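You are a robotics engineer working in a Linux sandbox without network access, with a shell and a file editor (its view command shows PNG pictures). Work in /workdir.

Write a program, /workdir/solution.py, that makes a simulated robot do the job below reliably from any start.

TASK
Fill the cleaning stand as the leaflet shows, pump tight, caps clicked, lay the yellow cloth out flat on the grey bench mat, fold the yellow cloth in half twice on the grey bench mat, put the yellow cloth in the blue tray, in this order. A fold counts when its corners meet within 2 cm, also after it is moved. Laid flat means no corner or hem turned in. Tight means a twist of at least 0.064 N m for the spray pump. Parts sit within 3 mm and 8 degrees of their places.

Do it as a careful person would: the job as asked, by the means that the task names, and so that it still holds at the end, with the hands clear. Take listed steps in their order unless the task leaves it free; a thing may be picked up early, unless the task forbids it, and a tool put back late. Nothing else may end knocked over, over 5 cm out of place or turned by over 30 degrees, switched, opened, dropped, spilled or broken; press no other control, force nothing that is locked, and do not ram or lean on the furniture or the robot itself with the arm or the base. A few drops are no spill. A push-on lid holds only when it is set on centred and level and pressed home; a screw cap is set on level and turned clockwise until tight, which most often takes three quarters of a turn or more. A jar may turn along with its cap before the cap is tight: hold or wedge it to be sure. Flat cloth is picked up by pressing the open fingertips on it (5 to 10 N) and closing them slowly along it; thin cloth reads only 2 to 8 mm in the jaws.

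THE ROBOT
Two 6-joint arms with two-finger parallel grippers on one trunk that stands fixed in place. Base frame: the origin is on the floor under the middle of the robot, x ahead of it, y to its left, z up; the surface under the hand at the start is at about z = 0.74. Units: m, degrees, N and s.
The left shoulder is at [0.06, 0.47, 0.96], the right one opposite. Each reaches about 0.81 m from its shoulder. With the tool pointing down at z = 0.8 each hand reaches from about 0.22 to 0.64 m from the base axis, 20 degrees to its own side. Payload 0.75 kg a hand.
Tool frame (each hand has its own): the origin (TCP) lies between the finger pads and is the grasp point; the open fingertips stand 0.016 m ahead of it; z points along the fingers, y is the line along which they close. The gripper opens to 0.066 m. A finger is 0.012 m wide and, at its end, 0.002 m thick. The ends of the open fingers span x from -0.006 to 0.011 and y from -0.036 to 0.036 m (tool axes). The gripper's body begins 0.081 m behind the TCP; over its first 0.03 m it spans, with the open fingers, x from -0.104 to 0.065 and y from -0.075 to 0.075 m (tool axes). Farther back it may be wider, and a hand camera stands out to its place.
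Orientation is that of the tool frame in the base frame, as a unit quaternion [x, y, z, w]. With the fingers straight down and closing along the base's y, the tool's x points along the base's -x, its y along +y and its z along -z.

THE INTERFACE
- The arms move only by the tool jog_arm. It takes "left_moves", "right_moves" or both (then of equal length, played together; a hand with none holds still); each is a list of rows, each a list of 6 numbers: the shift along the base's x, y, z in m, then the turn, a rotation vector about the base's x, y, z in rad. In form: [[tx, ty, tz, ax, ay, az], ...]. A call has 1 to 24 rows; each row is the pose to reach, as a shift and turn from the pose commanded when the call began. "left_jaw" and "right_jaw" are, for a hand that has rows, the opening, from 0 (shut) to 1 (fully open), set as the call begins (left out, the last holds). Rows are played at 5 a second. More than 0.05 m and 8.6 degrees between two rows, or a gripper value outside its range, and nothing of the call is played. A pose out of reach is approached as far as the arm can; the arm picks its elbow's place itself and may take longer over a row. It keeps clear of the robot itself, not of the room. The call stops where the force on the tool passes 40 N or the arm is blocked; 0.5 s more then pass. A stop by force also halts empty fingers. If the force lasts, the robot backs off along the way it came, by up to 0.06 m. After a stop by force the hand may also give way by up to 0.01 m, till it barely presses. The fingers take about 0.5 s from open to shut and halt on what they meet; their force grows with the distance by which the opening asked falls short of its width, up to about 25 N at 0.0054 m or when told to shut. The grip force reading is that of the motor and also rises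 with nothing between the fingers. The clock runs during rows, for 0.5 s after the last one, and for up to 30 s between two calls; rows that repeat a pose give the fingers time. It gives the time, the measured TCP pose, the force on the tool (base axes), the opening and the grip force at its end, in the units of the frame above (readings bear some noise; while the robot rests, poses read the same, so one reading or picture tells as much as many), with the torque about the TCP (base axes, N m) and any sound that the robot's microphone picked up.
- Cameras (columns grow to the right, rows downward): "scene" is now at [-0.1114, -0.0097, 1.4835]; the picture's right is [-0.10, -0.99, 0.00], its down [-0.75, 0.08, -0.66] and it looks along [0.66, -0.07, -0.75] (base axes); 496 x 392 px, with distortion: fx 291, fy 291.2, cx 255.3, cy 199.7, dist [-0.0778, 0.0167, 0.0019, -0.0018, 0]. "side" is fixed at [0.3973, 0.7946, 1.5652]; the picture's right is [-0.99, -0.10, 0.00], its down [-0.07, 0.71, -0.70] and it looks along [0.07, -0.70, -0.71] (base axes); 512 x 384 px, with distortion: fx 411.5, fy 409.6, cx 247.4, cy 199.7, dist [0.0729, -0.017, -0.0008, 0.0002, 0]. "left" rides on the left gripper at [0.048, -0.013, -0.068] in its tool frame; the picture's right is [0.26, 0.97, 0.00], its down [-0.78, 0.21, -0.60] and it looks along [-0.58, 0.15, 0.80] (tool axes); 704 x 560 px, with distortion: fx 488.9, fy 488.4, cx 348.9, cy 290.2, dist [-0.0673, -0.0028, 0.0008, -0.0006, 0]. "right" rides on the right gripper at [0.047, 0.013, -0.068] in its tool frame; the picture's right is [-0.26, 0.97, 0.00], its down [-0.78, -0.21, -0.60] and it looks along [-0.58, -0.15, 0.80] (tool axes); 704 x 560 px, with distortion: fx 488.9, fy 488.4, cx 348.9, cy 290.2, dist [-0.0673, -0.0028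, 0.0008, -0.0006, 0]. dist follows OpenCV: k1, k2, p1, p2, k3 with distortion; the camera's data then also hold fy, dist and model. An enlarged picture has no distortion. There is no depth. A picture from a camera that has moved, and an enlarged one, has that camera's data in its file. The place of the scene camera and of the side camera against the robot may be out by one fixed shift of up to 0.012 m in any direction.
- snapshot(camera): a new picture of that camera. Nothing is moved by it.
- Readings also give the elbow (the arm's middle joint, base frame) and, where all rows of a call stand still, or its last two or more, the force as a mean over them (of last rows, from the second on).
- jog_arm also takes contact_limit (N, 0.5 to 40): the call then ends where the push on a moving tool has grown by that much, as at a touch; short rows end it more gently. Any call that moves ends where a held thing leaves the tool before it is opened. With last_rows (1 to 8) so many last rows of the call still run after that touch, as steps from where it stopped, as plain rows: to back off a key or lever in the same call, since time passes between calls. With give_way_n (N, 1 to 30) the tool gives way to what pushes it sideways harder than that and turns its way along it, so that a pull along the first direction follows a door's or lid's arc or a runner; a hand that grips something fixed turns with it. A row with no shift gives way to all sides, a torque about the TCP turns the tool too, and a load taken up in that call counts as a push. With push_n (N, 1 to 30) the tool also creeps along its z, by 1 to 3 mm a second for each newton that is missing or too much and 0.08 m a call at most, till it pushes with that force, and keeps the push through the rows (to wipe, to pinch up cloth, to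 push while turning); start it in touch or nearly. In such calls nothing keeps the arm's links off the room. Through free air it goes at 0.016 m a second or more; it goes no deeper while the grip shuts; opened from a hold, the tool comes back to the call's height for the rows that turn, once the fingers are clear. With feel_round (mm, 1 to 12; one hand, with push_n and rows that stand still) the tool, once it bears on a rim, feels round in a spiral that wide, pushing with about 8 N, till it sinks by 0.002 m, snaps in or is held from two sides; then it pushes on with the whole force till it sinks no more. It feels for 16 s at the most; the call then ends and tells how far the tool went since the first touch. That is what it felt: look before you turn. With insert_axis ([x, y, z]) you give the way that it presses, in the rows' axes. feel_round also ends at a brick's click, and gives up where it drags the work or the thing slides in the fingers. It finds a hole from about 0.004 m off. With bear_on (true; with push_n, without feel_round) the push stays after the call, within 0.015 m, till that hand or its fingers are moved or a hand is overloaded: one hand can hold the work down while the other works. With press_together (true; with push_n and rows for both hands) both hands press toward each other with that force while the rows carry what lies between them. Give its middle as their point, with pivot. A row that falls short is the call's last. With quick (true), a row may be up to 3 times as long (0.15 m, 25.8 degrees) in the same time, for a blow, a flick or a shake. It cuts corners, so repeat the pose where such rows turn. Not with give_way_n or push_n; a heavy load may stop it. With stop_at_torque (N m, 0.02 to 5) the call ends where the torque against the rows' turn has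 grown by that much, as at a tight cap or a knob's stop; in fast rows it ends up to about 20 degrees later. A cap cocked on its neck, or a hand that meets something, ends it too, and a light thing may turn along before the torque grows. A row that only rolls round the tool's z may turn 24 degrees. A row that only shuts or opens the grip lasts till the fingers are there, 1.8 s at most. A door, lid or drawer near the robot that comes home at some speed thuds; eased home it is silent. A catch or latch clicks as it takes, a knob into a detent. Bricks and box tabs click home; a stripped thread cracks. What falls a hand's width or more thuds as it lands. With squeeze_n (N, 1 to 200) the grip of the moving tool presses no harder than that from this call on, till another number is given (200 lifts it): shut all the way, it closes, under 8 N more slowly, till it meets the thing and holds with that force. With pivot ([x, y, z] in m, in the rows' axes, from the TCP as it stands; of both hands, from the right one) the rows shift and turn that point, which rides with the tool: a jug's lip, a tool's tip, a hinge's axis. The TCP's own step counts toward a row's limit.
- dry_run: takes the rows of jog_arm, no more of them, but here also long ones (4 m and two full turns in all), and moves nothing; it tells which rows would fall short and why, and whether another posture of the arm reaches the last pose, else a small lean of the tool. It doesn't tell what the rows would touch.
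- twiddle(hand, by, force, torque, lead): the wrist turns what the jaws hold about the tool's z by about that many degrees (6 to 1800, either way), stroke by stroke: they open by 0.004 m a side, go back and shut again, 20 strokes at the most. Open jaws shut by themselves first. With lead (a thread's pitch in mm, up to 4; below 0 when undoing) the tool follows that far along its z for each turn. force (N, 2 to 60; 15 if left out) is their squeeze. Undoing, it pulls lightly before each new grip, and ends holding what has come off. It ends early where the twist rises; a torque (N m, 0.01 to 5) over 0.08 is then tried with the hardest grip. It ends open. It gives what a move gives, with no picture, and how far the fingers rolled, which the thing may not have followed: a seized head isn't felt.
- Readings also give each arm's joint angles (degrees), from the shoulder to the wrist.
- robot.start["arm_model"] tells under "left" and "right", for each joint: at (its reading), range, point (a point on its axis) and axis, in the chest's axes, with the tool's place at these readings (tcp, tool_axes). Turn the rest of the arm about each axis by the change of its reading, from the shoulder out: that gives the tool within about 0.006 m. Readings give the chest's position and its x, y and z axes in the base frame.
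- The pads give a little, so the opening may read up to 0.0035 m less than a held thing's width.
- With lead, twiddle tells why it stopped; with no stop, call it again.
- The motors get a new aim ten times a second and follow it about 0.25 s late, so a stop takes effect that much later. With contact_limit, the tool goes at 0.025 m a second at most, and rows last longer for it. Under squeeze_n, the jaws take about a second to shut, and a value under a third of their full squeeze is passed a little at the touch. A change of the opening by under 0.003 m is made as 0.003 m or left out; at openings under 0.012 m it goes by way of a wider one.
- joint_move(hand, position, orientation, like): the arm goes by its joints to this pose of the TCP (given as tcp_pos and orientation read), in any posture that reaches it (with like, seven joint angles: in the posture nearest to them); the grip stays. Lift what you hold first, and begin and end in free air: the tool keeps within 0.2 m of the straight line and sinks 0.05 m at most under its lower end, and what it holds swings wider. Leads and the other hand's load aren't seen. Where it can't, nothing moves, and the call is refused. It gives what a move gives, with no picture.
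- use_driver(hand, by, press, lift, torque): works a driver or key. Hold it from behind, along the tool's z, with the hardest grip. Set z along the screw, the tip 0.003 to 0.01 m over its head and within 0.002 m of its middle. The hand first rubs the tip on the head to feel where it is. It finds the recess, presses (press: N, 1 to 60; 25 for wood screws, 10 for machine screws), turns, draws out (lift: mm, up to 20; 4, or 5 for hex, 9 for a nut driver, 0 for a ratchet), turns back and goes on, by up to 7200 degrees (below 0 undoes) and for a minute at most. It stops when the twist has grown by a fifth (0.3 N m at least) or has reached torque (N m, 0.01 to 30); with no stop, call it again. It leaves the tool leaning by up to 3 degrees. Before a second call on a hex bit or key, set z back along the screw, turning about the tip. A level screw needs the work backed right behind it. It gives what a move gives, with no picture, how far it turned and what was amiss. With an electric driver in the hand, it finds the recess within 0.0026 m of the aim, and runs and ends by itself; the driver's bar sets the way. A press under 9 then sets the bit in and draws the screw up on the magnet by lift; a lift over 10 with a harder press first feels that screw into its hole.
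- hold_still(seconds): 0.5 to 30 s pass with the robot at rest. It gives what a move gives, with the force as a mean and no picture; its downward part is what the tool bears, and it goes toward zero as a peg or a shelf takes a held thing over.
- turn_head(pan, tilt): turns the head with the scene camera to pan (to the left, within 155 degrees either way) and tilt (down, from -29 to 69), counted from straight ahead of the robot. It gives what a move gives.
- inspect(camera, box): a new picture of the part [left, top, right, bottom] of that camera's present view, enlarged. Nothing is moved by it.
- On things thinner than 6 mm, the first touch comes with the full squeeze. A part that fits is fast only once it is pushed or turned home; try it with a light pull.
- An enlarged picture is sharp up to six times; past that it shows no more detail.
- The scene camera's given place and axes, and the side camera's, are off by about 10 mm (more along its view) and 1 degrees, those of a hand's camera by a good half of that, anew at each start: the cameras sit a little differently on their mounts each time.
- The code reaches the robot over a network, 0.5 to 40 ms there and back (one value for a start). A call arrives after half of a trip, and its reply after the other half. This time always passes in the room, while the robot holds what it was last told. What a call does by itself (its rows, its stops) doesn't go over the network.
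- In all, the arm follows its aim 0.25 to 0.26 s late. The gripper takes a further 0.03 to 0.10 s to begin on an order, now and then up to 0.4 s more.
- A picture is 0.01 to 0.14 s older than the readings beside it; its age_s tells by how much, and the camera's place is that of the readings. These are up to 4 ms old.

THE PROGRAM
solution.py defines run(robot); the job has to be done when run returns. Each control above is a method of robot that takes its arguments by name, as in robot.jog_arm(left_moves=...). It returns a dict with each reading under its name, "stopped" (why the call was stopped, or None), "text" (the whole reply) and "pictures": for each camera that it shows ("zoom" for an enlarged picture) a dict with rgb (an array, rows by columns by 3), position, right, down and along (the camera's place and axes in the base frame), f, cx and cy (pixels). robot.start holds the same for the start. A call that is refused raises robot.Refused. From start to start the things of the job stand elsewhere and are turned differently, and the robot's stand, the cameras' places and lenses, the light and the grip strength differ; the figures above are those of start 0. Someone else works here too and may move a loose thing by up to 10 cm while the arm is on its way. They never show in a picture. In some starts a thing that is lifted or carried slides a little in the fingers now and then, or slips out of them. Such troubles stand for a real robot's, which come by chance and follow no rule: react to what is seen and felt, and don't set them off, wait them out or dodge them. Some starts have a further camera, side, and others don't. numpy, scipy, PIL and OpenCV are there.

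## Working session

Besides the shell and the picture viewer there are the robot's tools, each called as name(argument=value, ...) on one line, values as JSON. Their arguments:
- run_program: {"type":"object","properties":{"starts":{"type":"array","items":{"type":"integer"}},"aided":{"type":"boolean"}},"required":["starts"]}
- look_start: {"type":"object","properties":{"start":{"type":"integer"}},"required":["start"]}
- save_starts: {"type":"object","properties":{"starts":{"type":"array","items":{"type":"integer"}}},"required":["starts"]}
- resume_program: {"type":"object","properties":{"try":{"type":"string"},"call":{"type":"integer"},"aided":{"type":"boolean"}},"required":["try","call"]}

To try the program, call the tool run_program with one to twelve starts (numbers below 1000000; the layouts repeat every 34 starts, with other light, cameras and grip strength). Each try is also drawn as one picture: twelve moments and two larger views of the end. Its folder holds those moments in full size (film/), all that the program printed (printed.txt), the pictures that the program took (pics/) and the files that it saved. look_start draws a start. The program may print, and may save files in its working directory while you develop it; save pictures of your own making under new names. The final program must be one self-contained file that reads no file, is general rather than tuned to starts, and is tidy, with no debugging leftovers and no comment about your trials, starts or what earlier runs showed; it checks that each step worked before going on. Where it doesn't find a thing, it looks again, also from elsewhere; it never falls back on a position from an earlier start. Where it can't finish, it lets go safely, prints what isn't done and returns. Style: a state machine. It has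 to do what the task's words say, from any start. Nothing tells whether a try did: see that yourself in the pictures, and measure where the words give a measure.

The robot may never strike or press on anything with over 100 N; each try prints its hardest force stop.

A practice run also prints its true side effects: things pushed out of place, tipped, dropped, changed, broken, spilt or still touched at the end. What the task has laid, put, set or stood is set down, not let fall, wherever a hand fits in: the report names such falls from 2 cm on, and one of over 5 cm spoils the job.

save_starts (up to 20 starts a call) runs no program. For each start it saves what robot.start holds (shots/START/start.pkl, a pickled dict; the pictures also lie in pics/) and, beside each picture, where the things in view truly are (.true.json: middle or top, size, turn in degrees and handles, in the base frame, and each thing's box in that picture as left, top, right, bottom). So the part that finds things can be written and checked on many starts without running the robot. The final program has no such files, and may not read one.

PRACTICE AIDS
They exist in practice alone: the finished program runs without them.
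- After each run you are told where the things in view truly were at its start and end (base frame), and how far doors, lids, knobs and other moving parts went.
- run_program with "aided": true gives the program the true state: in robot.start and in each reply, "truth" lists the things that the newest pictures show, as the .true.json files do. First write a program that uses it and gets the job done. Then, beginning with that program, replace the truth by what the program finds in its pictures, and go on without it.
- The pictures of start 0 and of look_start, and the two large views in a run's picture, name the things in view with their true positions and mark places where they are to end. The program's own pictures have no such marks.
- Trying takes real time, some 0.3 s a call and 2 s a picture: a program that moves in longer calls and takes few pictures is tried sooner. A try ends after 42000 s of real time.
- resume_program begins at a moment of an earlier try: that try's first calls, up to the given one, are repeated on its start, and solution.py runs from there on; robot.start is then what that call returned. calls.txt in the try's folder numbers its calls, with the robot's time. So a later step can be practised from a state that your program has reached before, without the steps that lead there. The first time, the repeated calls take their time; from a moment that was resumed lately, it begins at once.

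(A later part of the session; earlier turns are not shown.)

```bash
cd /workdir/dev; cat > t_hem.py <<'E'
"""silhouette offsets of lying hems against truth, by camera and view slope"""
import sys
from t_tr import *
np.set_printoptions(precision=1)
def offs(v,corner,outward,along,reach=0.012):
    try: o=Outline(v,0)
    except Trouble: return None
    P=o.points; t=unit(np.roll(P,-3,0)-np.roll(P,3,0)); N=np.cross(t,UP)
    px=v.project(P); out=px+5*unit(v.project(P+N*0.002)-px)
    grey=v.pick(cv2.blur(v.rgb.mean(2),(3,3)),out)
    rel=P-corner; off,run=rel@outward,rel@along
    good=o.shown&(N@outward>0.85)&(abs(off)<reach)&(run>-0.0)&(run<0.08)
    if good.sum()<6: return None
    first=run[good].min(); good&=run<first+0.02
    if good.sum()<5: return None
    d=P[good].mean(0)-v.pose.p
    return np.median(off[good])*1e3,first*1e3,(d@outward)/-d[2],np.median(grey[good])/np.median(v.rgb.mean(2))
rows=[];R=None
for k,r in enumerate(trials('016')):
    if r['layers']!=1: continue
    if R is None or R.dir.split('/')[-1]!=r['dir']: R=Run(r['dir'])
    ev=[('peek',[r['peek']-1,r['peek']],r['C0'],r['held'],r['ly'])]
    S=[e for e in r['ev'] if e['tag']=='sight']
    ev+=[('s%d'%i,e['n'],e['C'],r['ly'],None) for i,e in enumerate(S)]
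    for tag,ns,C,idx,other in ev:
        al=unit(at_height(C[idx[1]]-C[idx[0]],0))
        for n in ns:
            v=masked(R,n)
            for j,(h,i) in enumerate(zip(HANDS,idx)):
                if tag=='peek' and v.camera!=h: continue
                a=al*(1 if j==0 else -1); w=-np.cross(UP,al) if tag=='peek' else np.cross(al,UP)
                for name,(o,l) in dict(hem=(w,a),side=(-a,-w)).items():
                    x=offs(v,at_height(C[i],TABLE),o,l)
                    if x: rows.append(dict(k=k,dir=r['dir'],tag=tag,cam=v.camera,corner=h,line=name,off=x[0],first=x[1],slope=x[2],grey=x[3],out=o,n=n))
pickle.dump(rows,open('/tmp/hem.pkl','wb'))
import collections
G=collections.defaultdict(list)
for r in rows: G[r['tag'],r['cam'],r['corner'],r['line']].append([r['off'],r['first'],r['slope'],r['grey']])
for k in sorted(G): a=np.array(G[k]); print(k,len(a),'mean',a.mean(0),'sd',a.std(0))
E
time python3 t_hem.py
```

```text
('peek', 'left', 'left', 'hem') 18 mean [-0.5  2.7 -0.   0.7] sd [4.9 1.8 0.1 0.1]
('peek', 'left', 'left', 'side') 18 mean [ 0.3  4.1 -0.3  0.5] sd [2.4 4.1 0.2 0.2]
('peek', 'right', 'right', 'hem') 18 mean [0.1 1.7 0.1 0.7] sd [4.5 1.2 0.  0.1]
('peek', 'right', 'right', 'side') 18 mean [3.  4.1 0.5 0.8] sd [2.4 3.3 0.2 0.1]
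('s0', 'left', 'right', 'hem') 4 mean [5.4 1.9 0.9 2.1] sd [3.7 0.2 0.1 0.9]
('s0', 'left', 'right', 'side') 2 mean [ 6.5 19.3  1.8  1.4] sd [ 2.6 19.2  0.   0.1]
('s0', 'scene', 'left', 'hem') 18 mean [1.1 5.7 0.1 1. ] sd [1.3 4.1 0.  0.1]
('s0', 'scene', 'left', 'side') 18 mean [-1.   3.  -0.5  1. ] sd [4.8 1.3 0.  0.1]
('s0', 'scene', 'right', 'hem') 18 mean [1.5 5.  0.1 1.2] sd [ 2.2 10.9  0.   0. ]
('s0', 'scene', 'right', 'side') 16 mean [4.4 9.8 0.9 1.3] sd [ 4.4 13.5  0.   0.1]
('s1', 'left', 'left', 'hem') 8 mean [ 6.3 57.6  0.7  1.6] sd [1.7 8.3 0.  0.6]
('s1', 'left', 'right', 'hem') 5 mean [ 5.9 25.7  0.7  1.5] sd [ 2.4 27.   0.   0.4]
('s1', 'left', 'right', 'side') 1 mean [11.3  0.3  1.7  1.3] sd [0. 0. 0. 0.]
('s1', 'scene', 'left', 'hem') 18 mean [0.9 5.7 0.1 1. ] sd [1.1 3.8 0.  0.1]
('s1', 'scene', 'left', 'side') 18 mean [-1.   3.4 -0.5  1. ] sd [4.7 1.3 0.  0.1]
('s1', 'scene', 'right', 'hem') 18 mean [1.  1.9 0.1 1.1] sd [2.3 2.1 0.  0. ]
('s1', 'scene', 'right', 'side') 16 mean [4.5 7.8 0.9 1.2] sd [4.5 8.8 0.  0. ]
('s2', 'left', 'left', 'hem') 9 mean [1.  7.2 0.1 1.3] sd [1.8 6.3 0.1 0.4]
('s2', 'left', 'left', 'side') 8 mean [-0.5  8.  -0.2  0.9] sd [4.3 6.9 0.  0.3]
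('s2', 'right', 'right', 'hem') 7 mean [0.8 1.8 0.  1. ] sd [2.2 0.7 0.1 0.2]
('s2', 'right', 'right', 'side') 6 mean [ 4.3 25.8  0.5  1.2] sd [ 3.4 30.8  0.1  0.3]
('s2', 'scene', 'left', 'hem') 17 mean [0.9 5.7 0.1 0.8] sd [1.2 4.1 0.  0. ]
('s2', 'scene', 'left', 'side') 18 mean [-1.   3.3 -0.5  0.7] sd [4.7 1.3 0.  0. ]
real	0m15.990s
user	0m15.567s
sys	0m0.905s
```

```bash
cd /workdir/dev; cat > t_hem2.py <<'E'
import pickle,numpy as np,collections
np.set_printoptions(precision=1,suppress=True,linewidth=200)
rows=[r for r in pickle.load(open('/tmp/hem.pkl','rb')) if r['first']<15 and not (r['tag']!='peek' and r['cam'] not in('scene',r['corner']))]
D=sorted({r['dir'] for r in rows})
A=np.zeros((len(rows),3+2*len(D)))
for a,r in zip(A,rows):
    a[:3]=1,max(r['slope'],0),min(r['slope'],0); i=3+2*D.index(r['dir']); a[i:i+2]=r['out'][:2]
y=np.array([r['off'] for r in rows]); x=np.linalg.lstsq(A,y,rcond=None)[0]; print(x[:3]); print(x[3:].reshape(-1,2).T)
res=y-A@x
G=collections.defaultdict(list)
for r,e in zip(rows,res): G[r['tag'],r['cam'],r['corner'],r['line']].append(e)
for k in sorted(G): print(k,np.array(G[k]))
E
python3 t_hem2.py
```

```text
[0.3 5.8 2.2]
[[ 6.3 -0.3 -2.4 -7.   7.8 -0.8 -1.1  0.5]
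 [ 0.3  0.8  1.5 -1.3 -2.8  0.5 -0.9  1.3]]
('peek', 'left', 'left', 'hem') [ 0.8 -1.9 -0.7  0.   1.2  1.  -0.8  0.1 -0.5 -1.3 -2.   0.   1.2 -0.2  1.6  0.1 -1.  -1.7]
('peek', 'left', 'left', 'side') [ 1.8  1.3  1.9  2.7 -2.7 -0.3  0.6 -1.5  0.4 -0.5  1.6  0.1  2.  -0.3 -0.5 -0.3  0.8 -4. ]
('peek', 'right', 'right', 'hem') [ 0.5 -0.7 -0.3 -1.2  0.1 -3.1 -3.1  0.6 -1.3  0.9  1.3  1.5  2.5 -1.7  2.6  0.9 -0.3 -1.7]
('peek', 'right', 'right', 'side') [-1.   1.   1.   1.   0.2  0.2  1.5 -0.3  0.4  0.5 -1.4  0.9 -3.   2.1  1.7 -1.2  0.4  0.4]
('s0', 'scene', 'left', 'hem') [-0.6  0.5  0.2  0.3  0.5  0.1  1.9 -0.6 -0.8  0.  -0.5  0.8  0.3  0.5  0.8 -0.3  0.2 -0.7]
('s0', 'scene', 'left', 'side') [ 0.8  0.1 -0.8 -1.  -0.  -1.   0.2  0.   0.  -0.5  0.6 -1.1 -0.2  1.1 -0.1  1.5  0.1 -0.5]
('s0', 'scene', 'right', 'hem') [-0.4  4.   0.7 -0.7 -0.3 -1.5  1.2  0.2  1.1  1.8  0.9 -0.3 -0.1  0.4  0.8  0.6 -0.9]
('s0', 'scene', 'right', 'side') [-2.6 -0.8 -1.6 -1.9 -1.  -0.6  0.8 -0.1  0.2  4.8  0.2  1.6 -1.5]
('s1', 'scene', 'left', 'hem') [-0.2 -0.   0.2  0.   0.5 -0.3  1.1 -0.1 -0.8 -0.1 -2.1 -0.2  0.6  0.2  0.9 -0.  -0.1 -0.8]
('s1', 'scene', 'left', 'side') [ 0.7  0.1 -0.5 -1.   0.  -0.9  0.2 -0.2  0.  -0.4  0.8 -1.  -0.1  0.3 -0.2  1.5 -0.1  0.5]
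('s1', 'scene', 'right', 'hem') [-0.5 -0.6  3.5  0.2 -0.7 -2.  -2.3  1.   0.5  0.4  1.4  0.5 -0.4  0.2 -0.2  0.3  0.7 -0.9]
('s1', 'scene', 'right', 'side') [-0.6 -1.9 -1.2 -1.1 -2.1 -0.3 -1.5  0.8  0.2  0.6  4.5  0.   2.2 -2.1]
('s2', 'left', 'left', 'hem') [-1.9 -1.   1.7  0.4 -1.1 -0.1 -0.8 -0.5]
('s2', 'left', 'left', 'side') [ 0.8 -0.3  0.  -0.3 -0.1  0.9]
('s2', 'right', 'right', 'hem') [ 1.4 -2.9 -1.1  1.3  0.5  1.1 -0.1]
('s2', 'right', 'right', 'side') [-0.2  1.7 -1.5 -0.5]
('s2', 'scene', 'left', 'hem') [-0.6  0.3  0.2  0.2  0.2 -0.  -0.3 -1.1 -0.2 -1.   0.2  0.3  0.2  0.8 -0.7 -0.3 -0.3]
('s2', 'scene', 'left', 'side') [ 0.9  0.1 -0.6 -1.2 -0.2 -1.   0.2  0.   0.1 -0.5  0.3 -0.2  0.1  1.1 -0.5  1.1  0.2 -0.4]
```

```bash
cd /workdir/dev; cat t_cplan.py; grep -n "def find_mat" -A22 ../parts/p60_see.py; grep -n "class Tray" -A40 ../parts/p50_shapes.py; cat mock2.py | head -60
```

```text
"""cloth planning on all layouts from true corners"""
from t_plan import *
np.set_printoptions(precision=2,suppress=True,linewidth=200)
sol.note=lambda *a:None
class C:
    def __init__(s,p,e1,e2): s.place=at_height(p,0.743); s.edges=np.array([unit(at_height(e1,0)),unit(at_height(e2,0))]); s.inward=unit(s.edges.sum(0)); s.quality=1
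class O:
    def __init__(s,q): s.q=q
    def quad(s): return s.q
class Stop(Exception): pass
class FakeCell:
    class calibration:
        offsets=staticmethod(lambda h:np.zeros(6))
def tilt(P): return '%d'%round(angle_between(P.R[:,2],-UP)/DEG)
def yt(x): return '%d/%s'%(round(bearing(-x.tool.R[:,0])/DEG),tilt(x.tool))
def stop(*a): raise Stop
for s in (map(int,sys.argv[1:]) if len(sys.argv)>1 else range(34)):
    b,tr=layout(s); T=truth(s); t0=time.time(); b.cell=FakeCell
    for n in MOUNTS: b.things[n].pose=seat_of(n,b.things[MOUNTS[n][0]])
    F=Folder(b); pl=F.work_place(); out='%2d %.2f %.2f pl %.3f %+.3f '%(s,*tr[:2],pl[0],pl[1]-tr[1])
    c=np.array(T['yellow cloth']['own_corners']); a=unit(at_height(c[2]-c[3],0)); n=np.cross(UP,a)
    c3,c2=C(c[3],a,n),C(c[2],n,-a)
    try: p,w=F.plan_hang(pl,c3,c2); out+='|h'
    except Trouble as e: out+='|nohang '+str(e)[4:16]
    for st in (0,1):
        try: p,w=cheapest(F.plan_drag,[(h,pl,c3,st) for h in HANDS])
        except Trouble as e: out+='|nodrag%d'%st
    X,Y=AHEAD,LEFT; q=np.array([pl+Y*0.15,pl-Y*0.15,pl-Y*0.15+X*0.3,pl+Y*0.15+X*0.3])
    try:
        p,w=F.plan_hang(pl,C(q[0],-Y,X),C(q[1],X,Y))
        w=F.plan_lay(p,pl,0.135,0); out+=' lay %.2f '%((w[0]['left']*TIP).p[0]-pl[0])+tilt(w[0]['left'])
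        for half in (0.103,0.152): F.level_with(p,pl,half,0,0.15,HANGING+0.055)
        for st in TRAIL: F.posed({'right':p['right']},{'right':pl+st})
    except Trouble as e: out+='|noagain '+str(e)
    try:
        p,w,e=F.plan_first_fold(q); u=unit(e[1]-e[0]); v=np.cross(UP,u)
        out+=' |f1 '+' '.join(yt(x) for x in p.values())+' y%.2f th%d max %d %d '%((e[0]+v*0.075)[1],round(bearing(u)/DEG),*[max(int(tilt(x[h])) for x in w) for h in HANDS])+'rel '+','.join(tilt(x) for x in F.posed(p,{'left':e[0]+u*0.016+v*0.032+UP*0.017,'right':e[1]-u*0.016+v*0.032+UP*0.017},wrap(bearing(u)+np.pi/2)).values())
        q=np.array([e[0]+v*0.15,e[0],e[1],e[1]+v*0.15])
        p,w,e=F.plan_second_fold(q); out+=' |f2 '+' '.join(yt(x) for x in p.values())+' g%.0f'%(F.arms_gap({h:x.tool for h,x in p.items()},0.045)*1e3)
        q=np.array([e[0]-u*0.15,e[1]-u*0.15,e[1],e[0]]); F.peek=stop; F.open_sides=[-v,u]
        F.stow(O(q))
    except Stop: out+='|stow'
    except Trouble as e: out+=' !'+str(e)
    print(out,'%.1fs'%(time.time()-t0),flush=True)
160:def find_mat(views):
161-    """The cells of the grey mat, with what stands on it."""
162-    grey = (votes(views, CELLS, 0, 0, "grey") > 0.5).astype(np.uint8)
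163-    _, labels, stats, _ = cv2.connectedComponentsWithStats(cv2.morphologyEx(grey, cv2.MORPH_OPEN, np.ones((5, 5))))
164-    if len(stats) < 2:
165-        raise Trouble("the grey mat is not in sight")
166-    cells = np.argwhere(labels == 1 + stats[1:, cv2.CC_STAT_AREA].argmax())
167-    near = cells[cells[:, 0] < cells[:, 0].min() + 0.25 / CELL]
168-    mat = np.zeros(grey.shape, bool)
169-    mat[int(np.percentile(near[:, 0], 0.6)):, near[:, 1].min():int(np.percentile(near[:, 1], 99.8)) + 1] = True
170-    return mat
171-
172-
173-def find_leaflet(landmarks, stand, mat, view):
174-    """The leaflet behind the stand: on the plane of most landmarks there, where the view shows print."""
175-    points = landmarks[(landmarks[:, 2] > TABLE + 0.03) & (length((landmarks - stand)[:, :2]) < 0.4)] - stand
176-
177-    def support(plane):
178-        return np.sum(np.abs(points @ heading(plane[0]) - points[:, 2] * np.tan(LEAFLET_LEAN) - plane[1]) < 0.003)
179-
180-    yaw, depth = max(itertools.product(np.arange(-30, 31) * DEG, np.arange(0.03, 0.26, 0.003)), key=support)
181-    R = rot_z(yaw) @ rot_y(LEAFLET_LEAN - np.pi / 2)
182-    middle = stand + heading(yaw) * depth + R @ (LEAFLET.size * [0.5, 0, -1])
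128:class Tray(Slab):
129-    """A slab of which only the rim is in the way."""
130-
131-    def distance(self, points):
132-        from_wall = np.abs(np.abs(points[..., :2]).max(-1) - self.size[0] / 2 + 0.003) - 0.003
133-        return np.hypot(np.maximum(from_wall, 0), np.maximum(points[..., 2] - self.height, 0))
134-
135-
136-class Thing:
137-    """A shape at a pose."""
138-
139-    def __init__(self, shape, pose):
140-        self.shape, self.pose = shape, pose
141-
142-    def point(self, height):
143-        return self.pose.world(UP * height)
144-
145-    def distance(self, points):
146-        return self.shape.distance(self.pose.local(points))
147-
148-    def edges(self, view, others=()):
149-        """The points of its edges that this view shows, and the edges' normals in the picture."""
150-        points, tangents = self.shape.edges(self.pose.local(view.pose.p))
151-        points, tangents = self.pose.world(points), tangents @ self.pose.R.T
152-        pixels = view.project(points)
153-        shown = view.shows(pixels, 4)
154-        shown[shown] = ~self.covered(points[shown], view, others)
155-        along = unit(view.project(points + tangents * 0.1 * MM) - pixels)
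156-        return points[shown], along[shown, ::-1] * [1, -1]
157-
158-    def covered(self, points, view, others):
159-        """Which of these points of it the other things hide."""
160-        covered = np.zeros(len(points), bool)
161-        for other in others:
162-            if other is not self and len(points) and other.in_line_with(self, view.pose.p):
163-                covered |= other.shape.hides(other.pose.local(points), other.pose.local(view.pose.p))
164-        return covered
165-
166-    def in_line_with(self, other, eye):
167-        spans = [(thing.point(thing.shape.height / 2) - eye, np.hypot(thing.shape.radius, thing.shape.height / 2))
168-                 for thing in (self, other)]
"""mock run of an experiment file's cloth part: mock2.py e10.py layout"""
import os,sys
os.makedirs('/tmp/x_start3',exist_ok=True)
from mock import *
os.chdir('/tmp/x_start3')
np.set_printoptions(precision=1,suppress=True,linewidth=200)
G=sol.__dict__; G.update(pickle=pickle,sys=sys); exec(open('/workdir/dev/'+sys.argv[1]).read(),G)
s=int(sys.argv[2]); M=Mock(); G['TAP']=M; J=G['JOB']=Job(M); J.folder=F=G.get('XFolder',Folder)(J.bench); b,tr=layout(s)
for n in MOUNTS: b.things[n].pose=seat_of(n,b.things[MOUNTS[n][0]])
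J.bench.things,J.bench.mat=b.things,b.mat; pl=F.work_place()+UP*0.004; X,Y=AHEAD,LEFT
sol.note=lambda *a:print('%.0f'%M.t,*a) if len(sys.argv)>3 or a[0][:7] in('  SHAPE','  ACTIO','  FOLD','STATE','Trouble','  TRIAL','  STACK','  nopic','  repin') else 0
def setp(P,C=None): M.poly=np.array(P); M.truth['yellow cloth']=dict(own_corners=np.array(P if C is None else C),lies_open=1,top_z=0.75)
setp([pl+Y*.148,pl-Y*.148,pl-Y*.148+X*.297,pl+Y*.148+X*.297])
rel=getattr(F,'release',None)
def release(way):
    rel(way); t=np.array([at_height(F.tip(h).p,0.744) for h in HANDS])+way*0.033; al=unit(t[1]-t[0]); t=t.mean(0)+np.outer([-1,1],al)*(0.148 if J.folds_made==1 else 0.074)
    if J.folds_made==1: setp([t[0]-way*.15,t[0],t[1],t[1]-way*.15],[t[0],t[1],t[1]-way*F.over,t[0]-way*F.over])
    else: setp([t[0]-way*.15,t[1]-way*.15,t[1],t[0]],[t[1]]*4)
F.release=release
hl=F.half_lay
def sweep(w,step=0.03,_s=F.sweep):
    _s(w,step)
    if len(w)==4 and J.folds_made==1:
        t=np.array([at_height(F.tip(h).p,0.744) for h in HANDS]).mean(0)-Y*0.15+np.outer([-1,1],X)*0.148; C=M.truth['yellow cloth']['own_corners']; setp([t[0]+Y*.15,t[0],t[1],t[1]+Y*.15],[C[0],C[1],t[1],t[0]])
    if len(w)==1 and J.folds_made==2 and F.holding and F.tip('left').p[2]>0.855 and M.poly[2,0]-F.tip('left').p[0]>0.22:
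        C=M.truth['yellow cloth']['own_corners']; setp(M.poly-X*0.075,C-X*0.075)
F.sweep=sweep
def probe(tag,*a):
    if tag=='stack down': setp(M.poly-M.poly.mean(0)+tr+UP*0.02)
sol.probe=probe
st=J.judge_cloth; k=0
while st and k<8: print(st.__name__,'%.0f'%M.t,M.n,'cpu %.1f'%time.process_time()); st=st(); k+=1
```

```bash
cd /workdir/dev; time python3 t_cplan.py | cut -c1-170
```

```text
 0 0.49 -0.33 pl 0.326 +0.290 |h lay 0.34 51 |f1 -90/4 -90/4 y-0.06 th0 max 50 44 rel 17,19 |f2 -94/27 -86/27 g60|stow 3.7s
 1 0.45 -0.28 pl 0.278 +0.290 |h lay 0.34 35 |f1 -90/4 -90/4 y-0.03 th0 max 41 37 rel 12,16 |f2 -108/22 -70/31 g60|stow 3.1s
 2 0.45 -0.43 pl 0.268 +0.280 |nohang cloth is out lay 0.35 60 |f1 -90/4 -90/4 y-0.09 th0 max 53 28 rel 20,7 |f2 -94/27 -71/27 g59|stow 2.4s
 3 0.45 -0.38 pl 0.278 +0.290 |h lay 0.33 48 |f1 -90/4 -90/4 y-0.06 th0 max 44 32 rel 14,10 |f2 -94/27 -71/27 g59|stow 2.9s
 4 0.45 -0.38 pl 0.278 +0.290 |h lay 0.35 52 |f1 -90/4 -90/4 y-0.06 th0 max 44 32 rel 14,10 |f2 -94/27 -71/27 g59|stow 2.7s
 5 0.45 -0.33 pl 0.268 +0.290 |nohang cloth is out lay 0.36 44 |f1 -90/4 -90/4 y-0.09 th0 max 53 28 rel 20,7 |f2 -94/27 -71/27 g59|stow 2.4s
 6 0.40 -0.33 pl 0.263 +0.290 |h lay 0.31 32 |f1 -90/4 -90/4 y-0.06 th0 max 45 32 rel 14,10 |f2 -109/27 -71/27 g60|stow 1.7s
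 7 0.45 -0.43 pl 0.278 +0.290 |nohang cloth is out lay 0.34 56 |f1 -90/4 -90/4 y-0.07 th0 max 49 27 rel 17,9 |f2 -94/27 -71/27 g59|stow 2.6s
 8 0.40 -0.43 pl 0.263 +0.290 |nohang cloth is out lay 0.36 60 |f1 -90/4 -90/4 y-0.07 th0 max 49 29 rel 17,17 |f2 -109/27 -71/27 g60|stow 1.6s
 9 0.45 -0.38 pl 0.278 +0.290 |h lay 0.34 48 |f1 -90/4 -90/4 y-0.06 th0 max 44 32 rel 14,10 |f2 -94/27 -71/27 g59|stow 2.8s
10 0.45 -0.48 pl 0.268 +0.290 |nohang cloth is out lay 0.36 74 |f1 -90/4 -90/4 y-0.12 th0 max 64 20 rel 26,10 |f2 -94/27 -71/27 g59|stow 2.4s
11 0.45 -0.48 pl 0.278 +0.290 |nohang cloth is out lay 0.35 74 |f1 -90/4 -90/4 y-0.08 th-12 max 51 22 rel 18,9 |f2 76/14 -82/31 g58|stow 3.3s
12 0.45 -0.28 pl 0.278 +0.290 |h lay 0.33 32 |f1 -90/4 -90/4 y-0.03 th0 max 41 37 rel 12,16 |f2 -108/22 -70/31 g60|stow 3.1s
13 0.45 -0.38 pl 0.278 +0.290 |h lay 0.34 48 |f1 -90/4 -90/4 y-0.06 th0 max 44 32 rel 14,10 |f2 -94/27 -71/27 g59|stow 2.9s
14 0.45 -0.38 pl 0.278 +0.290 |nohang cloth is out lay 0.34 48 |f1 -90/4 -90/4 y-0.06 th0 max 44 32 rel 14,10 |f2 -94/27 -71/27 g59|stow 2.6s
15 0.45 -0.38 pl 0.278 +0.290 |h lay 0.34 48 |f1 -90/4 -90/4 y-0.06 th0 max 44 32 rel 14,10 |f2 -94/27 -71/27 g59|stow 2.9s
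16 0.49 -0.38 pl 0.326 +0.290 |h lay 0.34 59 |f1 -90/4 -90/4 y-0.06 th0 max 50 44 rel 17,19 |f2 -94/27 -86/27 g60|stow 4.1s
17 0.45 -0.38 pl 0.278 +0.290 |h lay 0.34 48 |f1 -90/4 -90/4 y-0.06 th0 max 44 32 rel 14,10 |f2 -94/27 -71/27 g59|stow 2.9s
18 0.40 -0.43 pl 0.263 +0.290 |nohang cloth is out lay 0.36 60 |f1 -90/4 -90/4 y-0.08 th0 max 53 28 rel 17,7 |f2 -109/27 -71/27 g60|stow 1.6s
19 0.45 -0.38 pl 0.278 +0.290 |h lay 0.34 48 |f1 -90/4 -90/4 y-0.06 th0 max 44 32 rel 14,10 |f2 -94/27 -71/27 g59|stow 3.1s
20 0.45 -0.38 pl 0.278 +0.290 |nohang cloth is out lay 0.34 48 |f1 -90/4 -90/4 y-0.06 th0 max 44 32 rel 14,10 |f2 -94/27 -71/27 g59|stow 2.7s
21 0.45 -0.28 pl 0.278 +0.290 |h lay 0.36 39 |f1 -90/4 -90/4 y-0.03 th0 max 41 37 rel 12,16 |f2 -108/22 -70/31 g60|stow 3.3s
22 0.45 -0.48 pl 0.278 +0.290 |nohang cloth is out lay 0.34 69 |f1 -90/4 -90/4 y-0.10 th-6 max 58 21 rel 20,10 |f2 -100/27 -77/27 g59|stow 3.0s
23 0.45 -0.28 pl 0.278 +0.290 |h lay 0.34 35 |f1 -90/4 -90/4 y-0.03 th0 max 41 37 rel 12,16 |f2 -108/22 -70/31 g60|stow 3.4s
24 0.49 -0.33 pl 0.326 +0.290 |h lay 0.34 51 |f1 -90/4 -90/4 y-0.06 th0 max 50 44 rel 17,19 |f2 -94/27 -86/27 g60|stow 3.9s
25 0.45 -0.53 pl 0.278 +0.290 |h lay 0.30 75 |f1 -91/11 -90/4 y-0.15 th-6 max 73 12 rel 35,9 |f2 -100/27 -77/27 g59|stow 2.9s
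26 0.45 -0.38 pl 0.278 +0.290 |h lay 0.34 48 |f1 -90/4 -90/4 y-0.06 th0 max 44 32 rel 14,10 |f2 -94/27 -71/27 g59|stow 3.0s
27 0.45 -0.33 pl 0.278 +0.290 |h lay 0.34 40 |f1 -90/4 -90/4 y-0.06 th0 max 44 32 rel 14,10 |f2 -94/27 -71/27 g59|stow 2.9s
28 0.45 -0.38 pl 0.268 +0.290 |h lay 0.31 41 |f1 -90/4 -90/4 y-0.06 th0 max 44 32 rel 14,10 |f2 -94/27 -71/27 g59|stow 2.9s
29 0.44 -0.48 pl 0.278 +0.290 |nohang cloth is out lay 0.34 69 |f1 -90/4 -90/4 y-0.10 th-6 max 58 21 rel 20,10 |f2 -100/27 -77/27 g59|stow 3.0s
30 0.49 -0.38 pl 0.326 +0.290 |nohang cloth is out lay 0.34 59 |f1 -90/4 -90/4 y-0.06 th0 max 50 44 rel 17,19 |f2 -94/27 -86/27 g60|stow 3.8s
31 0.44 -0.38 pl 0.278 +0.290 |h lay 0.34 48 |f1 -90/4 -90/4 y-0.06 th0 max 44 32 rel 14,10 |f2 -94/27 -71/27 g59|stow 3.0s
32 0.49 -0.38 pl 0.326 +0.290 |h lay 0.34 59 |f1 -90/4 -90/4 y-0.06 th0 max 50 44 rel 17,19 |f2 -94/27 -86/27 g60|stow 3.9s
33 0.45 -0.28 pl 0.278 +0.290 |h lay 0.34 35 |f1 -90/4 -90/4 y-0.03 th0 max 41 37 rel 12,16 |f2 -108/22 -70/31 g60|stow 3.3s
real	1m40.176s
user	1m39.745s
sys	0m0.101s
```

```bash
cd /workdir/dev; cat ed.py; cat > /tmp/ed1.py <<'E'
import sys; sys.path.insert(0,'/workdir/dev')
from ed import *
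sub('p80','''CLOTH_SIDE, LAYER = 0.30, 0.004
OUTLINE_STEP = 0.002
''','''CLOTH_SIDE, LAYER = 0.30, 0.004
HEM_FOOT, LAYER_TOP = 0.002, 0.0058  # the heights of a hem's lower edge and of each layer's upper one
OUTLINE_STEP = 0.002
''')
sub('p80','''        self.inward = unit(self.edges.sum(0))
''','''        self.inward = unit(np.cross(UP, self.edges[0] - self.edges[1]))
''')
cut('p80','''        points = view.on_level(pixels, TABLE + layers * LAYER)
''','''        self.shown = view.shows''','''        foot = view.on_level(pixels, TABLE + HEM_FOOT)
        pixels, foot = (own[::int(np.sign(area_of(foot)))] for own in (pixels, foot))
        faces_away = ramp((outward_normals(foot, 6) * (foot - view.pose.p)).sum(1) / (view.pose.p[2] - TABLE), -0.1, 0.1)
        points = view.on_level(pixels, TABLE + HEM_FOOT + faces_away * (layers * LAYER_TOP - HEM_FOOT))
        run = np.r_[0, np.cumsum(length(np.diff(points[:, :2], axis=0)))]
        self.points = np.array([np.interp(np.arange(0, run[-1], OUTLINE_STEP), run, axis) for axis in points.T]).T
        heights, self.points[:, 2] = self.points[:, 2].copy(), TABLE + layers * LAYER
        self.area, self.normals = area_of(self.points), outward_normals(self.points, 3)
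''')
E
grep -n "def ramp" -A4 ../parts/*.py
```

```text
def sub(f,a,b):
    f='/workdir/parts/'+[x for x in __import__('os').listdir('/workdir/parts') if x.startswith(f)][0]
    s=open(f).read(); assert s.count(a)==1,(f,s.count(a),a); open(f,'w').write(s.replace(a,b))
def cut(f,a,z,b):
    """replace from a up to (not including) z"""
    f='/workdir/parts/'+[x for x in __import__('os').listdir('/workdir/parts') if x.startswith(f)][0]
    s=open(f).read(); assert s.count(a)==1,(f,s.count(a),a); i=s.index(a); j=s.index(z,i+1) if z else len(s); open(f,'w').write(s[:i]+b+s[j:])
../parts/p60_see.py:18:def ramp(values, low, high):
../parts/p60_see.py-19-    return np.clip((values - low) / (high - low), 0, 1)
../parts/p60_see.py-20-
../parts/p60_see.py-21-
../parts/p60_see.py-22-def tones(view):
```

```bash
cd /workdir/dev; cat > /tmp/ed1.py <<'E'
import sys; sys.path.insert(0,'/workdir/dev')
from ed import *
sub('p80','''CLOTH_SIDE, LAYER = 0.30, 0.004
OUTLINE_STEP = 0.002
''','''CLOTH_SIDE, LAYER = 0.30, 0.004
HEM_FOOT, LAYER_RISE = 0.002, 0.0058  # the height of the lowest hem's lower edge, and what each layer adds to the top
OUTLINE_STEP = 0.002
''')
sub('p80','''        self.inward = unit(self.edges.sum(0))
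''','''        self.inward = unit(np.cross(UP, self.edges[0] - self.edges[1]))
''')
cut('p80','''        points = view.on_level(pixels, TABLE + layers * LAYER)
''','''        self.middle = ''','''        foot = view.on_level(pixels, TABLE + HEM_FOOT)
        pixels, foot = (own[::int(np.sign(area_of(foot)))] for own in (pixels, foot))
        slope = (outward_normals(foot, 6) * (foot - view.pose.p)).sum(1) / (view.pose.p[2] - TABLE)
        points = view.on_level(pixels, TABLE + HEM_FOOT + ramp(slope, -0.1, 0.1) * (layers * LAYER_RISE - HEM_FOOT))
        run = np.r_[0, np.cumsum(length(np.diff(points[:, :2], axis=0)))]
        self.points = np.array([np.interp(np.arange(0, run[-1], OUTLINE_STEP), run, axis) for axis in points.T]).T
        self.shown = view.shows(view.project(self.points), 3)
        self.points[:, 2] = TABLE + layers * LAYER
        self.layers, self.area, self.normals = layers, area_of(self.points), outward_normals(self.points, 3)
''')
sub('p80','''        self.middle = (self.points.min(0) + self.points.max(0)) / 2
''','')
sub('p80','''    def height_on_ray(self''','''    def hem_offset(self, corner, outward, along, reach, extent):
        """How far outside a corner its outermost hem runs, and how far along that way it first shows; or None."""
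        off, run = (self.points - corner) @ outward, (self.points - corner) @ along
        on_hem = self.shown & (self.normals @ outward > 0.85) & (np.abs(off) < reach) & (-reach < run) & (run < extent)
        first = run[on_hem].min(initial=extent)
        on_hem &= run < first + 0.01 + 0.01 * self.layers
        return (np.quantile(off[on_hem], 0.8), max(first, 0)) if on_hem.sum() >= 4 else None

    def height_on_ray(self''')
cut('p80','''def area_of(quad):''',None,'''def area_of(points):
    """The area inside a closed line; below zero where it runs clockwise."""
    return np.cross(points, np.roll(points, -1, 0))[:, 2].sum() / 2


def outward_normals(points, steps):
    return unit(np.cross(np.roll(points, -steps, 0) - np.roll(points, steps, 0), UP))
''')
sub('p80','''def sides_of(quad):''','''def square_corners(outlines, guesses, inwards, reach, extent):
    """Square corners where the outlines show their hems, and how many hems do; hidden corners go along with the others."""
    own = np.eye(len(guesses))
    ties = np.kron(np.r_[0.01 * own, 0.12 * np.diff(own, axis=0)], np.eye(2))
    corners, hems = guesses, []
    for span in (reach, min(reach, 0.012)):
        hems = []
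        for k, outline, side in itertools.product(range(len(own)), outlines, (-1, 1)):
            outward, along = rot_z(side * 135 * DEG) @ inwards[k], rot_z(side * 45 * DEG) @ inwards[k]
            hem = outline.hem_offset(corners[k], outward, along, span, extent + span - 0.012)
            if hem:
                hems.append(np.r_[np.kron(own[k], outward[:2]), hem[0]] / (1 + hem[1] / 0.02))
        rows = np.array([*np.pad(ties, [(0, 0), (0, 1)]), *hems])
        shifts = np.linalg.lstsq(rows[:, :-1], rows[:, -1], rcond=None)[0]
        corners = corners + np.pad(shifts.reshape(-1, 2), [(0, 0), (0, 1)])
    return corners, len(hems)


def sides_of(quad):''')
E
python3 /tmp/ed1.py; grep -n "\.middle\|area_of" ../parts/*.py
cat > t_sq.py <<'E'
"""square_corners against truth"""
import sys,collections
from t_tr import *
np.set_printoptions(precision=0)
rng=np.random.default_rng(0); R=None; G=collections.defaultdict(list)
def outs(R,ns,layers):
    o=[]
    for n in ns:
        try: o.append(Outline(masked(R,n),layers))
        except Trouble: pass
    return o
for r in trials('016'):
    if r['layers']!=1: continue
    if R is None or R.dir.split('/')[-1]!=r['dir']: R=Run(r['dir'])
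    C=r['C0'][r['held']]; al=unit(at_height(C[1]-C[0],0)); inw=np.cross(UP,al); B=[]
    for j,n in enumerate((r['peek']-1,r['peek'])):
        g=C[j:j+1]+np.r_[rng.normal(0,0.005,2),0]
        c,k=square_corners(outs(R,[n],1),g,[unit(inw+al*(1,-1)[j])],0.025,0.04); B.append((c[0]-C[j])); G['peekn'].append(k)
    B=np.array(B); G['peek l-r'].append((B[0]-B[1])[:2]*1e3)
    S=[e for e in r['ev'] if e['tag']=='sight']+[e for e in r['ev'] if e['tag']=='folded']
    for i,e in enumerate(S):
        C=e['C'][r['ly']]; al=unit(at_height(C[1]-C[0],0)); w=np.cross(al,UP)
        sd=(0.02,0.004,0.004,0.004)[i]; g=C+B+np.r_[rng.normal(0,sd,2),0]+np.c_[rng.normal(0,sd/3,(2,2)),[0,0]]
        c,k=square_corners(outs(R,e['n'],1),g,[unit(al*s-w) for s in (1,-1)],0.06 if i==0 else 0.015,0.04)
        G['s%d'%i].append(np.r_[(c-C-B)[:,:2].ravel()*1e3,k,len(e['n'])])
for k,a in G.items():
    a=np.array(a); print(k,np.round(a.mean(0),1).tolist(),np.round(a.std(0),1).tolist()); 
    if k[0]=='s': print(a.T)
E
python3 t_sq.py
```

```text
../parts/p80_outline.py:41:        pixels, foot = (own[::int(np.sign(area_of(foot)))] for own in (pixels, foot))
../parts/p80_outline.py:48:        self.layers, self.area, self.normals = layers, area_of(self.points), outward_normals(self.points, 3)
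../parts/p80_outline.py:114:def area_of(points):
../parts/p90_job.py:13:    sides, fill = sides_of(quad), outline.area / area_of(quad)
peekn 2.0 0.0
peek l-r [0.0, 1.3] [2.1, 2.0]
s0 [-3.4, -2.0, -2.6, -0.7, 3.9, 2.0] [15.1, 2.8, 15.0, 2.4, 1.0, 1.0]
[[  0.  -2.   0.   1.   1.   2.  -1.   0.   1.  -1. -66.   1.   2.  -1.   2.  -1.  -1.   0.]
 [ -2.  -4.  -3.  -4.   1.  -1.  -4.   1.   0.  -1. -11.  -2.  -3.  -1.  -1.  -0.  -2.   2.]
 [  3.  -8.   9.  -3.   1.  -4.  -4.   4.  -2.   3. -62.  -0.   4.  -2.   8.   2.   4.  -0.]
 [  0.  -3.  -2.   1.   1.   0.   3.  -2.  -2.  -1.  -8.   0.  -2.  -1.   2.  -2.  -0.   2.]
 [  4.   2.   4.   4.   5.   4.   5.   6.   4.   4.   1.   4.   4.   4.   4.   4.   4.   4.]
 [  3.   1.   1.   3.   3.   1.   3.   3.   1.   1.   3.   1.   3.   1.   1.   3.   1.   3.]]
s1 [0.1, -1.4, 1.5, -0.0, 4.2, 2.0] [1.3, 1.7, 3.5, 1.8, 0.5, 1.0]
[[ 0. -2. -0.  1.  1.  2. -1.  0.  1. -1. -2.  1.  2.  0.  2. -1. -1. -1.]
 [-2. -3. -3. -5.  1. -1. -3. -0.  0. -1. -1. -1. -4. -0. -1. -1. -2.  2.]
 [ 2.  1.  8. -2.  1. -3. -4.  4. -2.  3.  3.  3.  5. -2.  8.  2.  4. -2.]
 [ 1.  2. -1.  1.  1.  2.  4. -3. -2. -0. -2.  1. -2. -2.  2. -1. -0.  2.]
 [ 4.  4.  4.  4.  4.  4.  4.  5.  4.  4.  5.  4.  6.  4.  4.  4.  4.  4.]
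 [ 3.  1.  1.  3.  3.  1.  3.  3.  1.  1.  3.  1.  3.  1.  1.  3.  1.  3.]]
s2 [0.1, -1.4, 0.1, -0.8, 3.6, 2.0] [1.2, 1.8, 2.2, 2.6, 1.7, 1.0]
[[ 0. -2. -0.  1.  1.  2. -1.  0.  1. -0. -2.  0.  1. -1.  2. -1. -1. -0.]
 [-1. -3. -3. -4.  1. -1. -5. -0.  1. -1. -2. -2. -3. -1. -1.  0. -1.  2.]
 [-1. -1. -4. -1.  3.  4. -1.  1.  2. -5.  1. -0.  2. -1.  2.  1. -0. -1.]
 [-1. -4. -0.  0.  2.  2.  4.  0.  2. -4. -1. -1. -3. -1. -7. -2. -2.  1.]
 [ 4.  2.  2.  6.  4.  2.  4.  5.  2.  2.  5.  2.  6.  2.  2.  6.  2.  6.]
 [ 3.  1.  1.  3.  3.  1.  3.  3.  1.  1.  3.  1.  3.  1.  1.  3.  1.  3.]]
s3 [6.8, -4.1, 6.1, -4.0, 1.5, 1.1] [8.1, 9.4, 9.1, 10.1, 1.3, 0.5]
[[ 13.   9.  11.   6.   2.   7.  -1.  -4.  13.  -4.  14.  16.  19.   9.  11.  16. -10.  -4.]
 [  2. -16.   7.  -8.   6. -13.  -5.  10.   8.  -9. -20. -15.  -4. -12.   2.  10.  -1. -13.]
 [ 11.   7.  10.   9.  -3.   5.  -2.  -4.  13.  -6.  13.  15.  22.  11.  13.  14. -10.  -8.]
 [  0. -16.   7.  -9.   6. -15.   3.  13.   9.  -6. -21. -16.  -7. -13.   1.   8.  -2. -15.]
 [  1.   2.   1.   2.   0.   2.   6.   0.   1.   1.   2.   2.   2.   2.   1.   1.   0.   1.]
 [  1.   1.   1.   1.   1.   1.   3.   1.   1.   1.   1.   1.   1.   1.   1.   1.   1.   1.]]
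```

```bash
cd /workdir/dev; cat > /tmp/ed2.py <<'E'
import sys; sys.path.insert(0,'/workdir/dev')
from ed import *
# pinch room
sub('p85','''    def ways_to(self, hand, pinch, most_skew, end):''','''    def closing_room(self, tool, opening):
        """How far the line along which the fingertips close keeps from the things."""
        return self.bench.room(tool.world(FINGERTIP + np.outer(np.linspace(-0.5, 0.5, 9) * opening, LEFT)), ["cloth"]).min()

    def ways_to(self, hand, pinch, most_skew, end):''')
sub('p85','''            if all(within_reach(hand, pose, 20 * DEG) for pose in (tool, tool * PEEK)):
''','''            if (all(within_reach(hand, pose, 20 * DEG) for pose in (tool, tool * PEEK))
                    and self.closing_room(tool, pinch.opening) > 0.012):
''')
sub('p85','''        cell, arms = self.cell, self.cell.arms
        above = {''','''        cell, arms = self.cell, self.cell.arms
        if min(self.closing_room(pinch.tool, pinch.opening) for pinch in pinches.values()) < 0.008:
            raise Trouble("the fingers would catch more than the cloth")
        above = {''')
cut('p85','''    def let_go(self, outward=np.zeros(3)):''','''    def put_down(self):''','''    def let_go(self, outward=np.zeros(3)):
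        """Open the fingers, ease them off the held hem that way, and open them wide before they rise."""
        hands, self.holding = self.holding, []
        for wider, shift in ((0.024, outward * 0.006 + UP * 0.014), (0.022, UP * 0.055)):
            self.cell.grip({hand: self.cell.arms[hand].width + wider for hand in hands}, 2, squeeze_n=200)
            self.sweep([{hand: self.shifted_hold(hand, shift) for hand in hands}], 0.02)

''')
sub('p85','self.let_go(-AHEAD * 0.01)','self.let_go(-AHEAD)')
sub('p85','self.let_go(way * 0.015)','self.let_go(way)')
sub('p85','''        options = []
        for corner in outline.corners:
''','''        options = [(0.001, (Corner(outline.points, outline.shown, index),)) for index in range(0, len(outline.points), 20)]
        for corner in outline.corners:
''')
cut('p85','''FLAP_LOSS = ''','''STACK_BITE = ''','''FLAP_LOSS = {1: 0.002, 2: 0.004}  # by how much the hem lands short of where it was pinched, for so many layers
# The second fold takes more length from the outer layer than from the inner one. The first fold is made a little askew,
# with its upper layer that far ahead and aside, so that both ends of the strip share the difference.
LEAD, LEAD_ASIDE = 0.007, 0.004
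# How far off the lying side may be at each sighting, and the stations after it: how far short of the goal, and above it.
LANDING = ((0.07, [(0.125, 0.09)]), (0.025, [(0.08, 0.05), (0.05, 0.02), (0.028, 0.005)]), (0.014, [(0.012, 0), (0, 0)]))
''')
cut('p85','''    def sight_corner(self, hand''','''    def fold(self, quad''','''    def sight_corner(self, outline, pinch, place, inward):
        """The corner that a pinch belongs to, as the hand's camera sees it; the pinch is moved along with it."""
        (seen,), hems = square_corners([outline], place[None], [inward], 0.025, 0.05)
        note("  corner", hems, (seen - place) * 1e3)
        if hems < 2:
            raise Trouble("the cloth is not where it was")
        pinch.shift(seen - place)
        return seen

    def sight_ends(self, ends, reach, layers):
        """Where the ends of the side that lies on the table are, as far as the cameras see them."""
        along, way, outlines = unit(ends[1] - ends[0]), folding_way(ends, layers), []
        for view in [self.cell.view("scene", ends, 0.08)] + [self.cell.view(hand) for hand in HANDS]:
            with suppress(Trouble):
                outlines.append(Outline(view, layers))
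        seen, hems = square_corners(outlines, ends, [unit(along * side - way) for side in (1, -1)], reach, 0.04)
        note("  ends", hems, (seen - ends)[:, :2] * 1e3)
        probe("ends", seen)
        return seen

    def take_corners(self, quad, pinches):
        """Take the near side, and note how far from its corners each hand holds it; returns the side's length."""
        along, inward = unit(quad[1] - quad[0]), pinches["left"].inward
        corners = [self.sight_corner(near, pinches[hand], corner, unit(inward + along * SIDE[hand]))
                   for (hand, near), corner in zip(self.peek(pinches).items(), quad)]
        probe("corners", corners)
        self.take(pinches)
        for pinch, corner in zip(pinches.values(), corners):
            pinch.flap, pinch.beside = (pinch.pinned - corner) @ inward, (pinch.pinned - corner) @ along
        note("  flaps", {h: (p.flap * 1e3, p.beside * 1e3, self.cell.arms[h].width * 1e3) for h, p in pinches.items()})
        return length(corners[1] - corners[0])

    def short_of(self, pinches, ends, back, rise):
        """Tool poses that far short of those from which the held corners drop onto the ends, and that much higher."""
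        layers, along = pinches["left"].layers, unit(ends[1] - ends[0])
        way, tips = folding_way(ends, layers), {}
        for (hand, pinch), end in zip(pinches.items(), ends):
            lead = (along * LEAD + way * SIDE[hand] * LEAD_ASIDE) * (layers == 1)
            tip = end + lead + along * pinch.beside - way * (pinch.flap - FLAP_LOSS[layers] + back)
            tips[hand] = at_height(tip, TABLE + 0.021 + 2 * layers * LAYER + rise)
        turning = wrap(bearing(np.cross(UP, along)) - bearing(pinches["left"].inward))
        return self.posed(pinches, tips, turning, upright=layers == 1)

''')
cut('p85','''    def fold(self, quad''','''    def stow(self''','''    def fold(self, quad, pinches, waypoints, ends):
        """Take the near side along the waypoints, then draw it over the lying half till the corners meet."""
        layers = pinches["left"].layers
        note("  FOLD", layers, ends)
        width = self.take_corners(quad, pinches)
        self.sweep(waypoints[:-4], 0.025)
        self.sweep(waypoints[-4:], 0.015)
        for reach, stations in LANDING:
            ends = self.sight_ends(ends, reach, layers)
            if layers == 2:
                ends[0] = ends[1] + unit(ends[0] - ends[1]) * width
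            self.sweep([self.short_of(pinches, ends, *station) for station in stations], 0.013)
        probe("folded", (pinches, ends))
        self.open_sides[layers - 1] = folding_way(ends, layers)
        self.let_go(self.open_sides[layers - 1])

''')
sub('p85','self.sight_corner("right", self.peek','self.sight_corner(self.peek')
E
python3 /tmp/ed2.py; cat mock.py | head -80; grep -n "def cell_values" -A8 ../parts/p60_see.py
```

```text
"""kinematic mock robot with a drawn cloth, to catch slips of the pen in the cloth code"""
from t_plan import *
import sys
class Mock:
    class Refused(Exception): pass
    def __init__(s):
        L=read_log('/workdir/runs/013_start1'); s.pics={c:dict(p) for c,p in L[0][1]['pics'].items()}
        s.pics['scene']=[dict(e['pics']['scene']) for n,e in L if n=='snapshot' and 'scene' in e['pics']][0]
        s.size={'scene':(496,392),'left':(704,560),'right':(704,560)}
        s.cmd=dict(PARKED); s.w=dict.fromkeys(HANDS,0.066); s.poly=None; s.t=0; s.n=0; s.truth={}; s.cal=Calibration()
        s.start=s.reply(); s.start['pictures']={c:s.pic(c) for c in s.size}
    def q(s,h):
        q=inverse(h,s.cmd[h]); return q+Arm.give(type('A',(),{'hand':h}),q)[0]
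    def reply(s,**k):
        r=dict(stopped=None,text='',pictures={},t=s.t); s.n+=1
        for h in HANDS:
            q=s.q(h); P=forward(h,q); sd=-1 if h=='left' else 1
            r.update({h+'_tcp_pos':P.p,h+'_orientation':Rotation.from_matrix(P.R).as_quat(),h+'_grip_width':s.w[h],h+'_contact_force':[0,0,0],h+'_wrist_torque':[0,0,0],
              h+'_joint angles':np.array([sd*q[0],q[1]-ELBOW_CRANK,0,q[2]+ELBOW_CRANK,sd*q[3],q[4],sd*q[5]])/DEG})
        r.update(k); return r
    def pic(s,c,box=None):
        p=dict(s.pics[c]); W,H=s.size[c]
        if box:
            k=W/(box[2]-box[0]); p.update(f=p['f']*k,fy=p['f']*k,cx=(p['cx']-box[0])*k,cy=(p['cy']-box[1])*k,dist=np.zeros(5))
        p['rgb']=np.full((H,W,3),128,np.uint8); bs=given_pose(p) if c=='scene' else s.q(c); v=View(p,c,bs,s.cal.camera_pose(c,bs))
        if s.poly is not None:
            pts=np.concatenate([np.linspace(a,b,40) for a,b in zip(s.poly,np.roll(s.poly,-1,0))]); pts=pts[v.pose.local(pts)[:,2]>0.02]
            if len(pts)>2: cv2.fillPoly(p['rgb'],[np.rint(np.clip(v.project(pts),-3000,3000)).astype(np.int32)],(220,190,60))
        return p
    def snapshot(s,camera): return s.reply(pictures={camera:s.pic(camera)})
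    def inspect(s,camera,box): return s.reply(pictures={'zoom':s.pic(camera,box)})
    def joint_move(s,hand,position,orientation,like): s.cmd[hand]=Pose(position,Rotation.from_quat(orientation).as_matrix()); s.t+=2; return s.reply()
    def jog_arm(s,**k):
        for h in HANDS:
            if h+'_moves' in k:
                M=np.array(k[h+'_moves']); P=s.cmd[h]; n=len(M); assert n<=24
                ps=[P]+[Pose(P.p+m[:3],turn(m[3:])@P.R) for m in M]
                for a,b in zip(ps,ps[1:]): d=a.offset_to(b); assert length(d[:3])<0.05 and length(d[3:])<8.6*DEG
                s.cmd[h]=ps[-1]
                if h+'_jaw' in k: s.w[h]=max(0.004,k[h+'_jaw']*0.066)
        s.t+=n/5+0.5; return s.reply()
if __name__=='__main__':
    np.set_printoptions(precision=1,suppress=True,linewidth=200)
    s=int(sys.argv[1]); M=Mock(); J=Job(M); b,tr=layout(s)
    for n in MOUNTS: b.things[n].pose=seat_of(n,b.things[MOUNTS[n][0]])
    J.bench.things,J.bench.mat=b.things,b.mat; F=J.folder; pl=F.work_place()+UP*0.004; X,Y=AHEAD,LEFT
    sol.note=lambda *a:print('%.0f'%M.t,*a) if len(sys.argv)>2 or a[0][:7] in('  SHAPE','  ACTIO','  FOLD','STATE','Trouble') else 0
    def rect(x0,x1,y0,y1): M.poly=np.array([pl+X*x0+Y*y1,pl+X*x0+Y*y0,pl+X*x1+Y*y0,pl+X*x1+Y*y1])
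    def probe(tag,*a):
        if tag=='taken' and J.folds_made==1: M.poly=F.strip_places()[0]+UP*0.006
        if tag=='folded' and J.folds_made==2: q=M.poly; M.poly=np.array([(q[0]+q[3])/2,(q[1]+q[2])/2,q[2],q[3]])-X*0.06
        if tag=='laid': rect(0,.297,-.148,.148)
        if tag=='stack down': M.poly=M.poly-M.poly.mean(0)+tr+UP*0.02
    sol.probe=probe; rect(0.05,0.2,-.14,.14)
    st=J.judge_cloth; k=0
    while st and k<12: print(st.__name__,'%.0f'%M.t,M.n,'cpu %.1f'%time.process_time()); st=st(); k+=1
12:def cell_values(grid, points):
13-    """The values that a map of the bench's cells has under these points."""
14-    index = np.clip(np.rint((points[..., :2] - CELLS[0, 0, :2]) / CELL).astype(int), 0, np.array(grid.shape) - 1)
15-    return grid[index[..., 0], index[..., 1]]
16-
17-
18-def ramp(values, low, high):
19-    return np.clip((values - low) / (high - low), 0, 1)
20-
```

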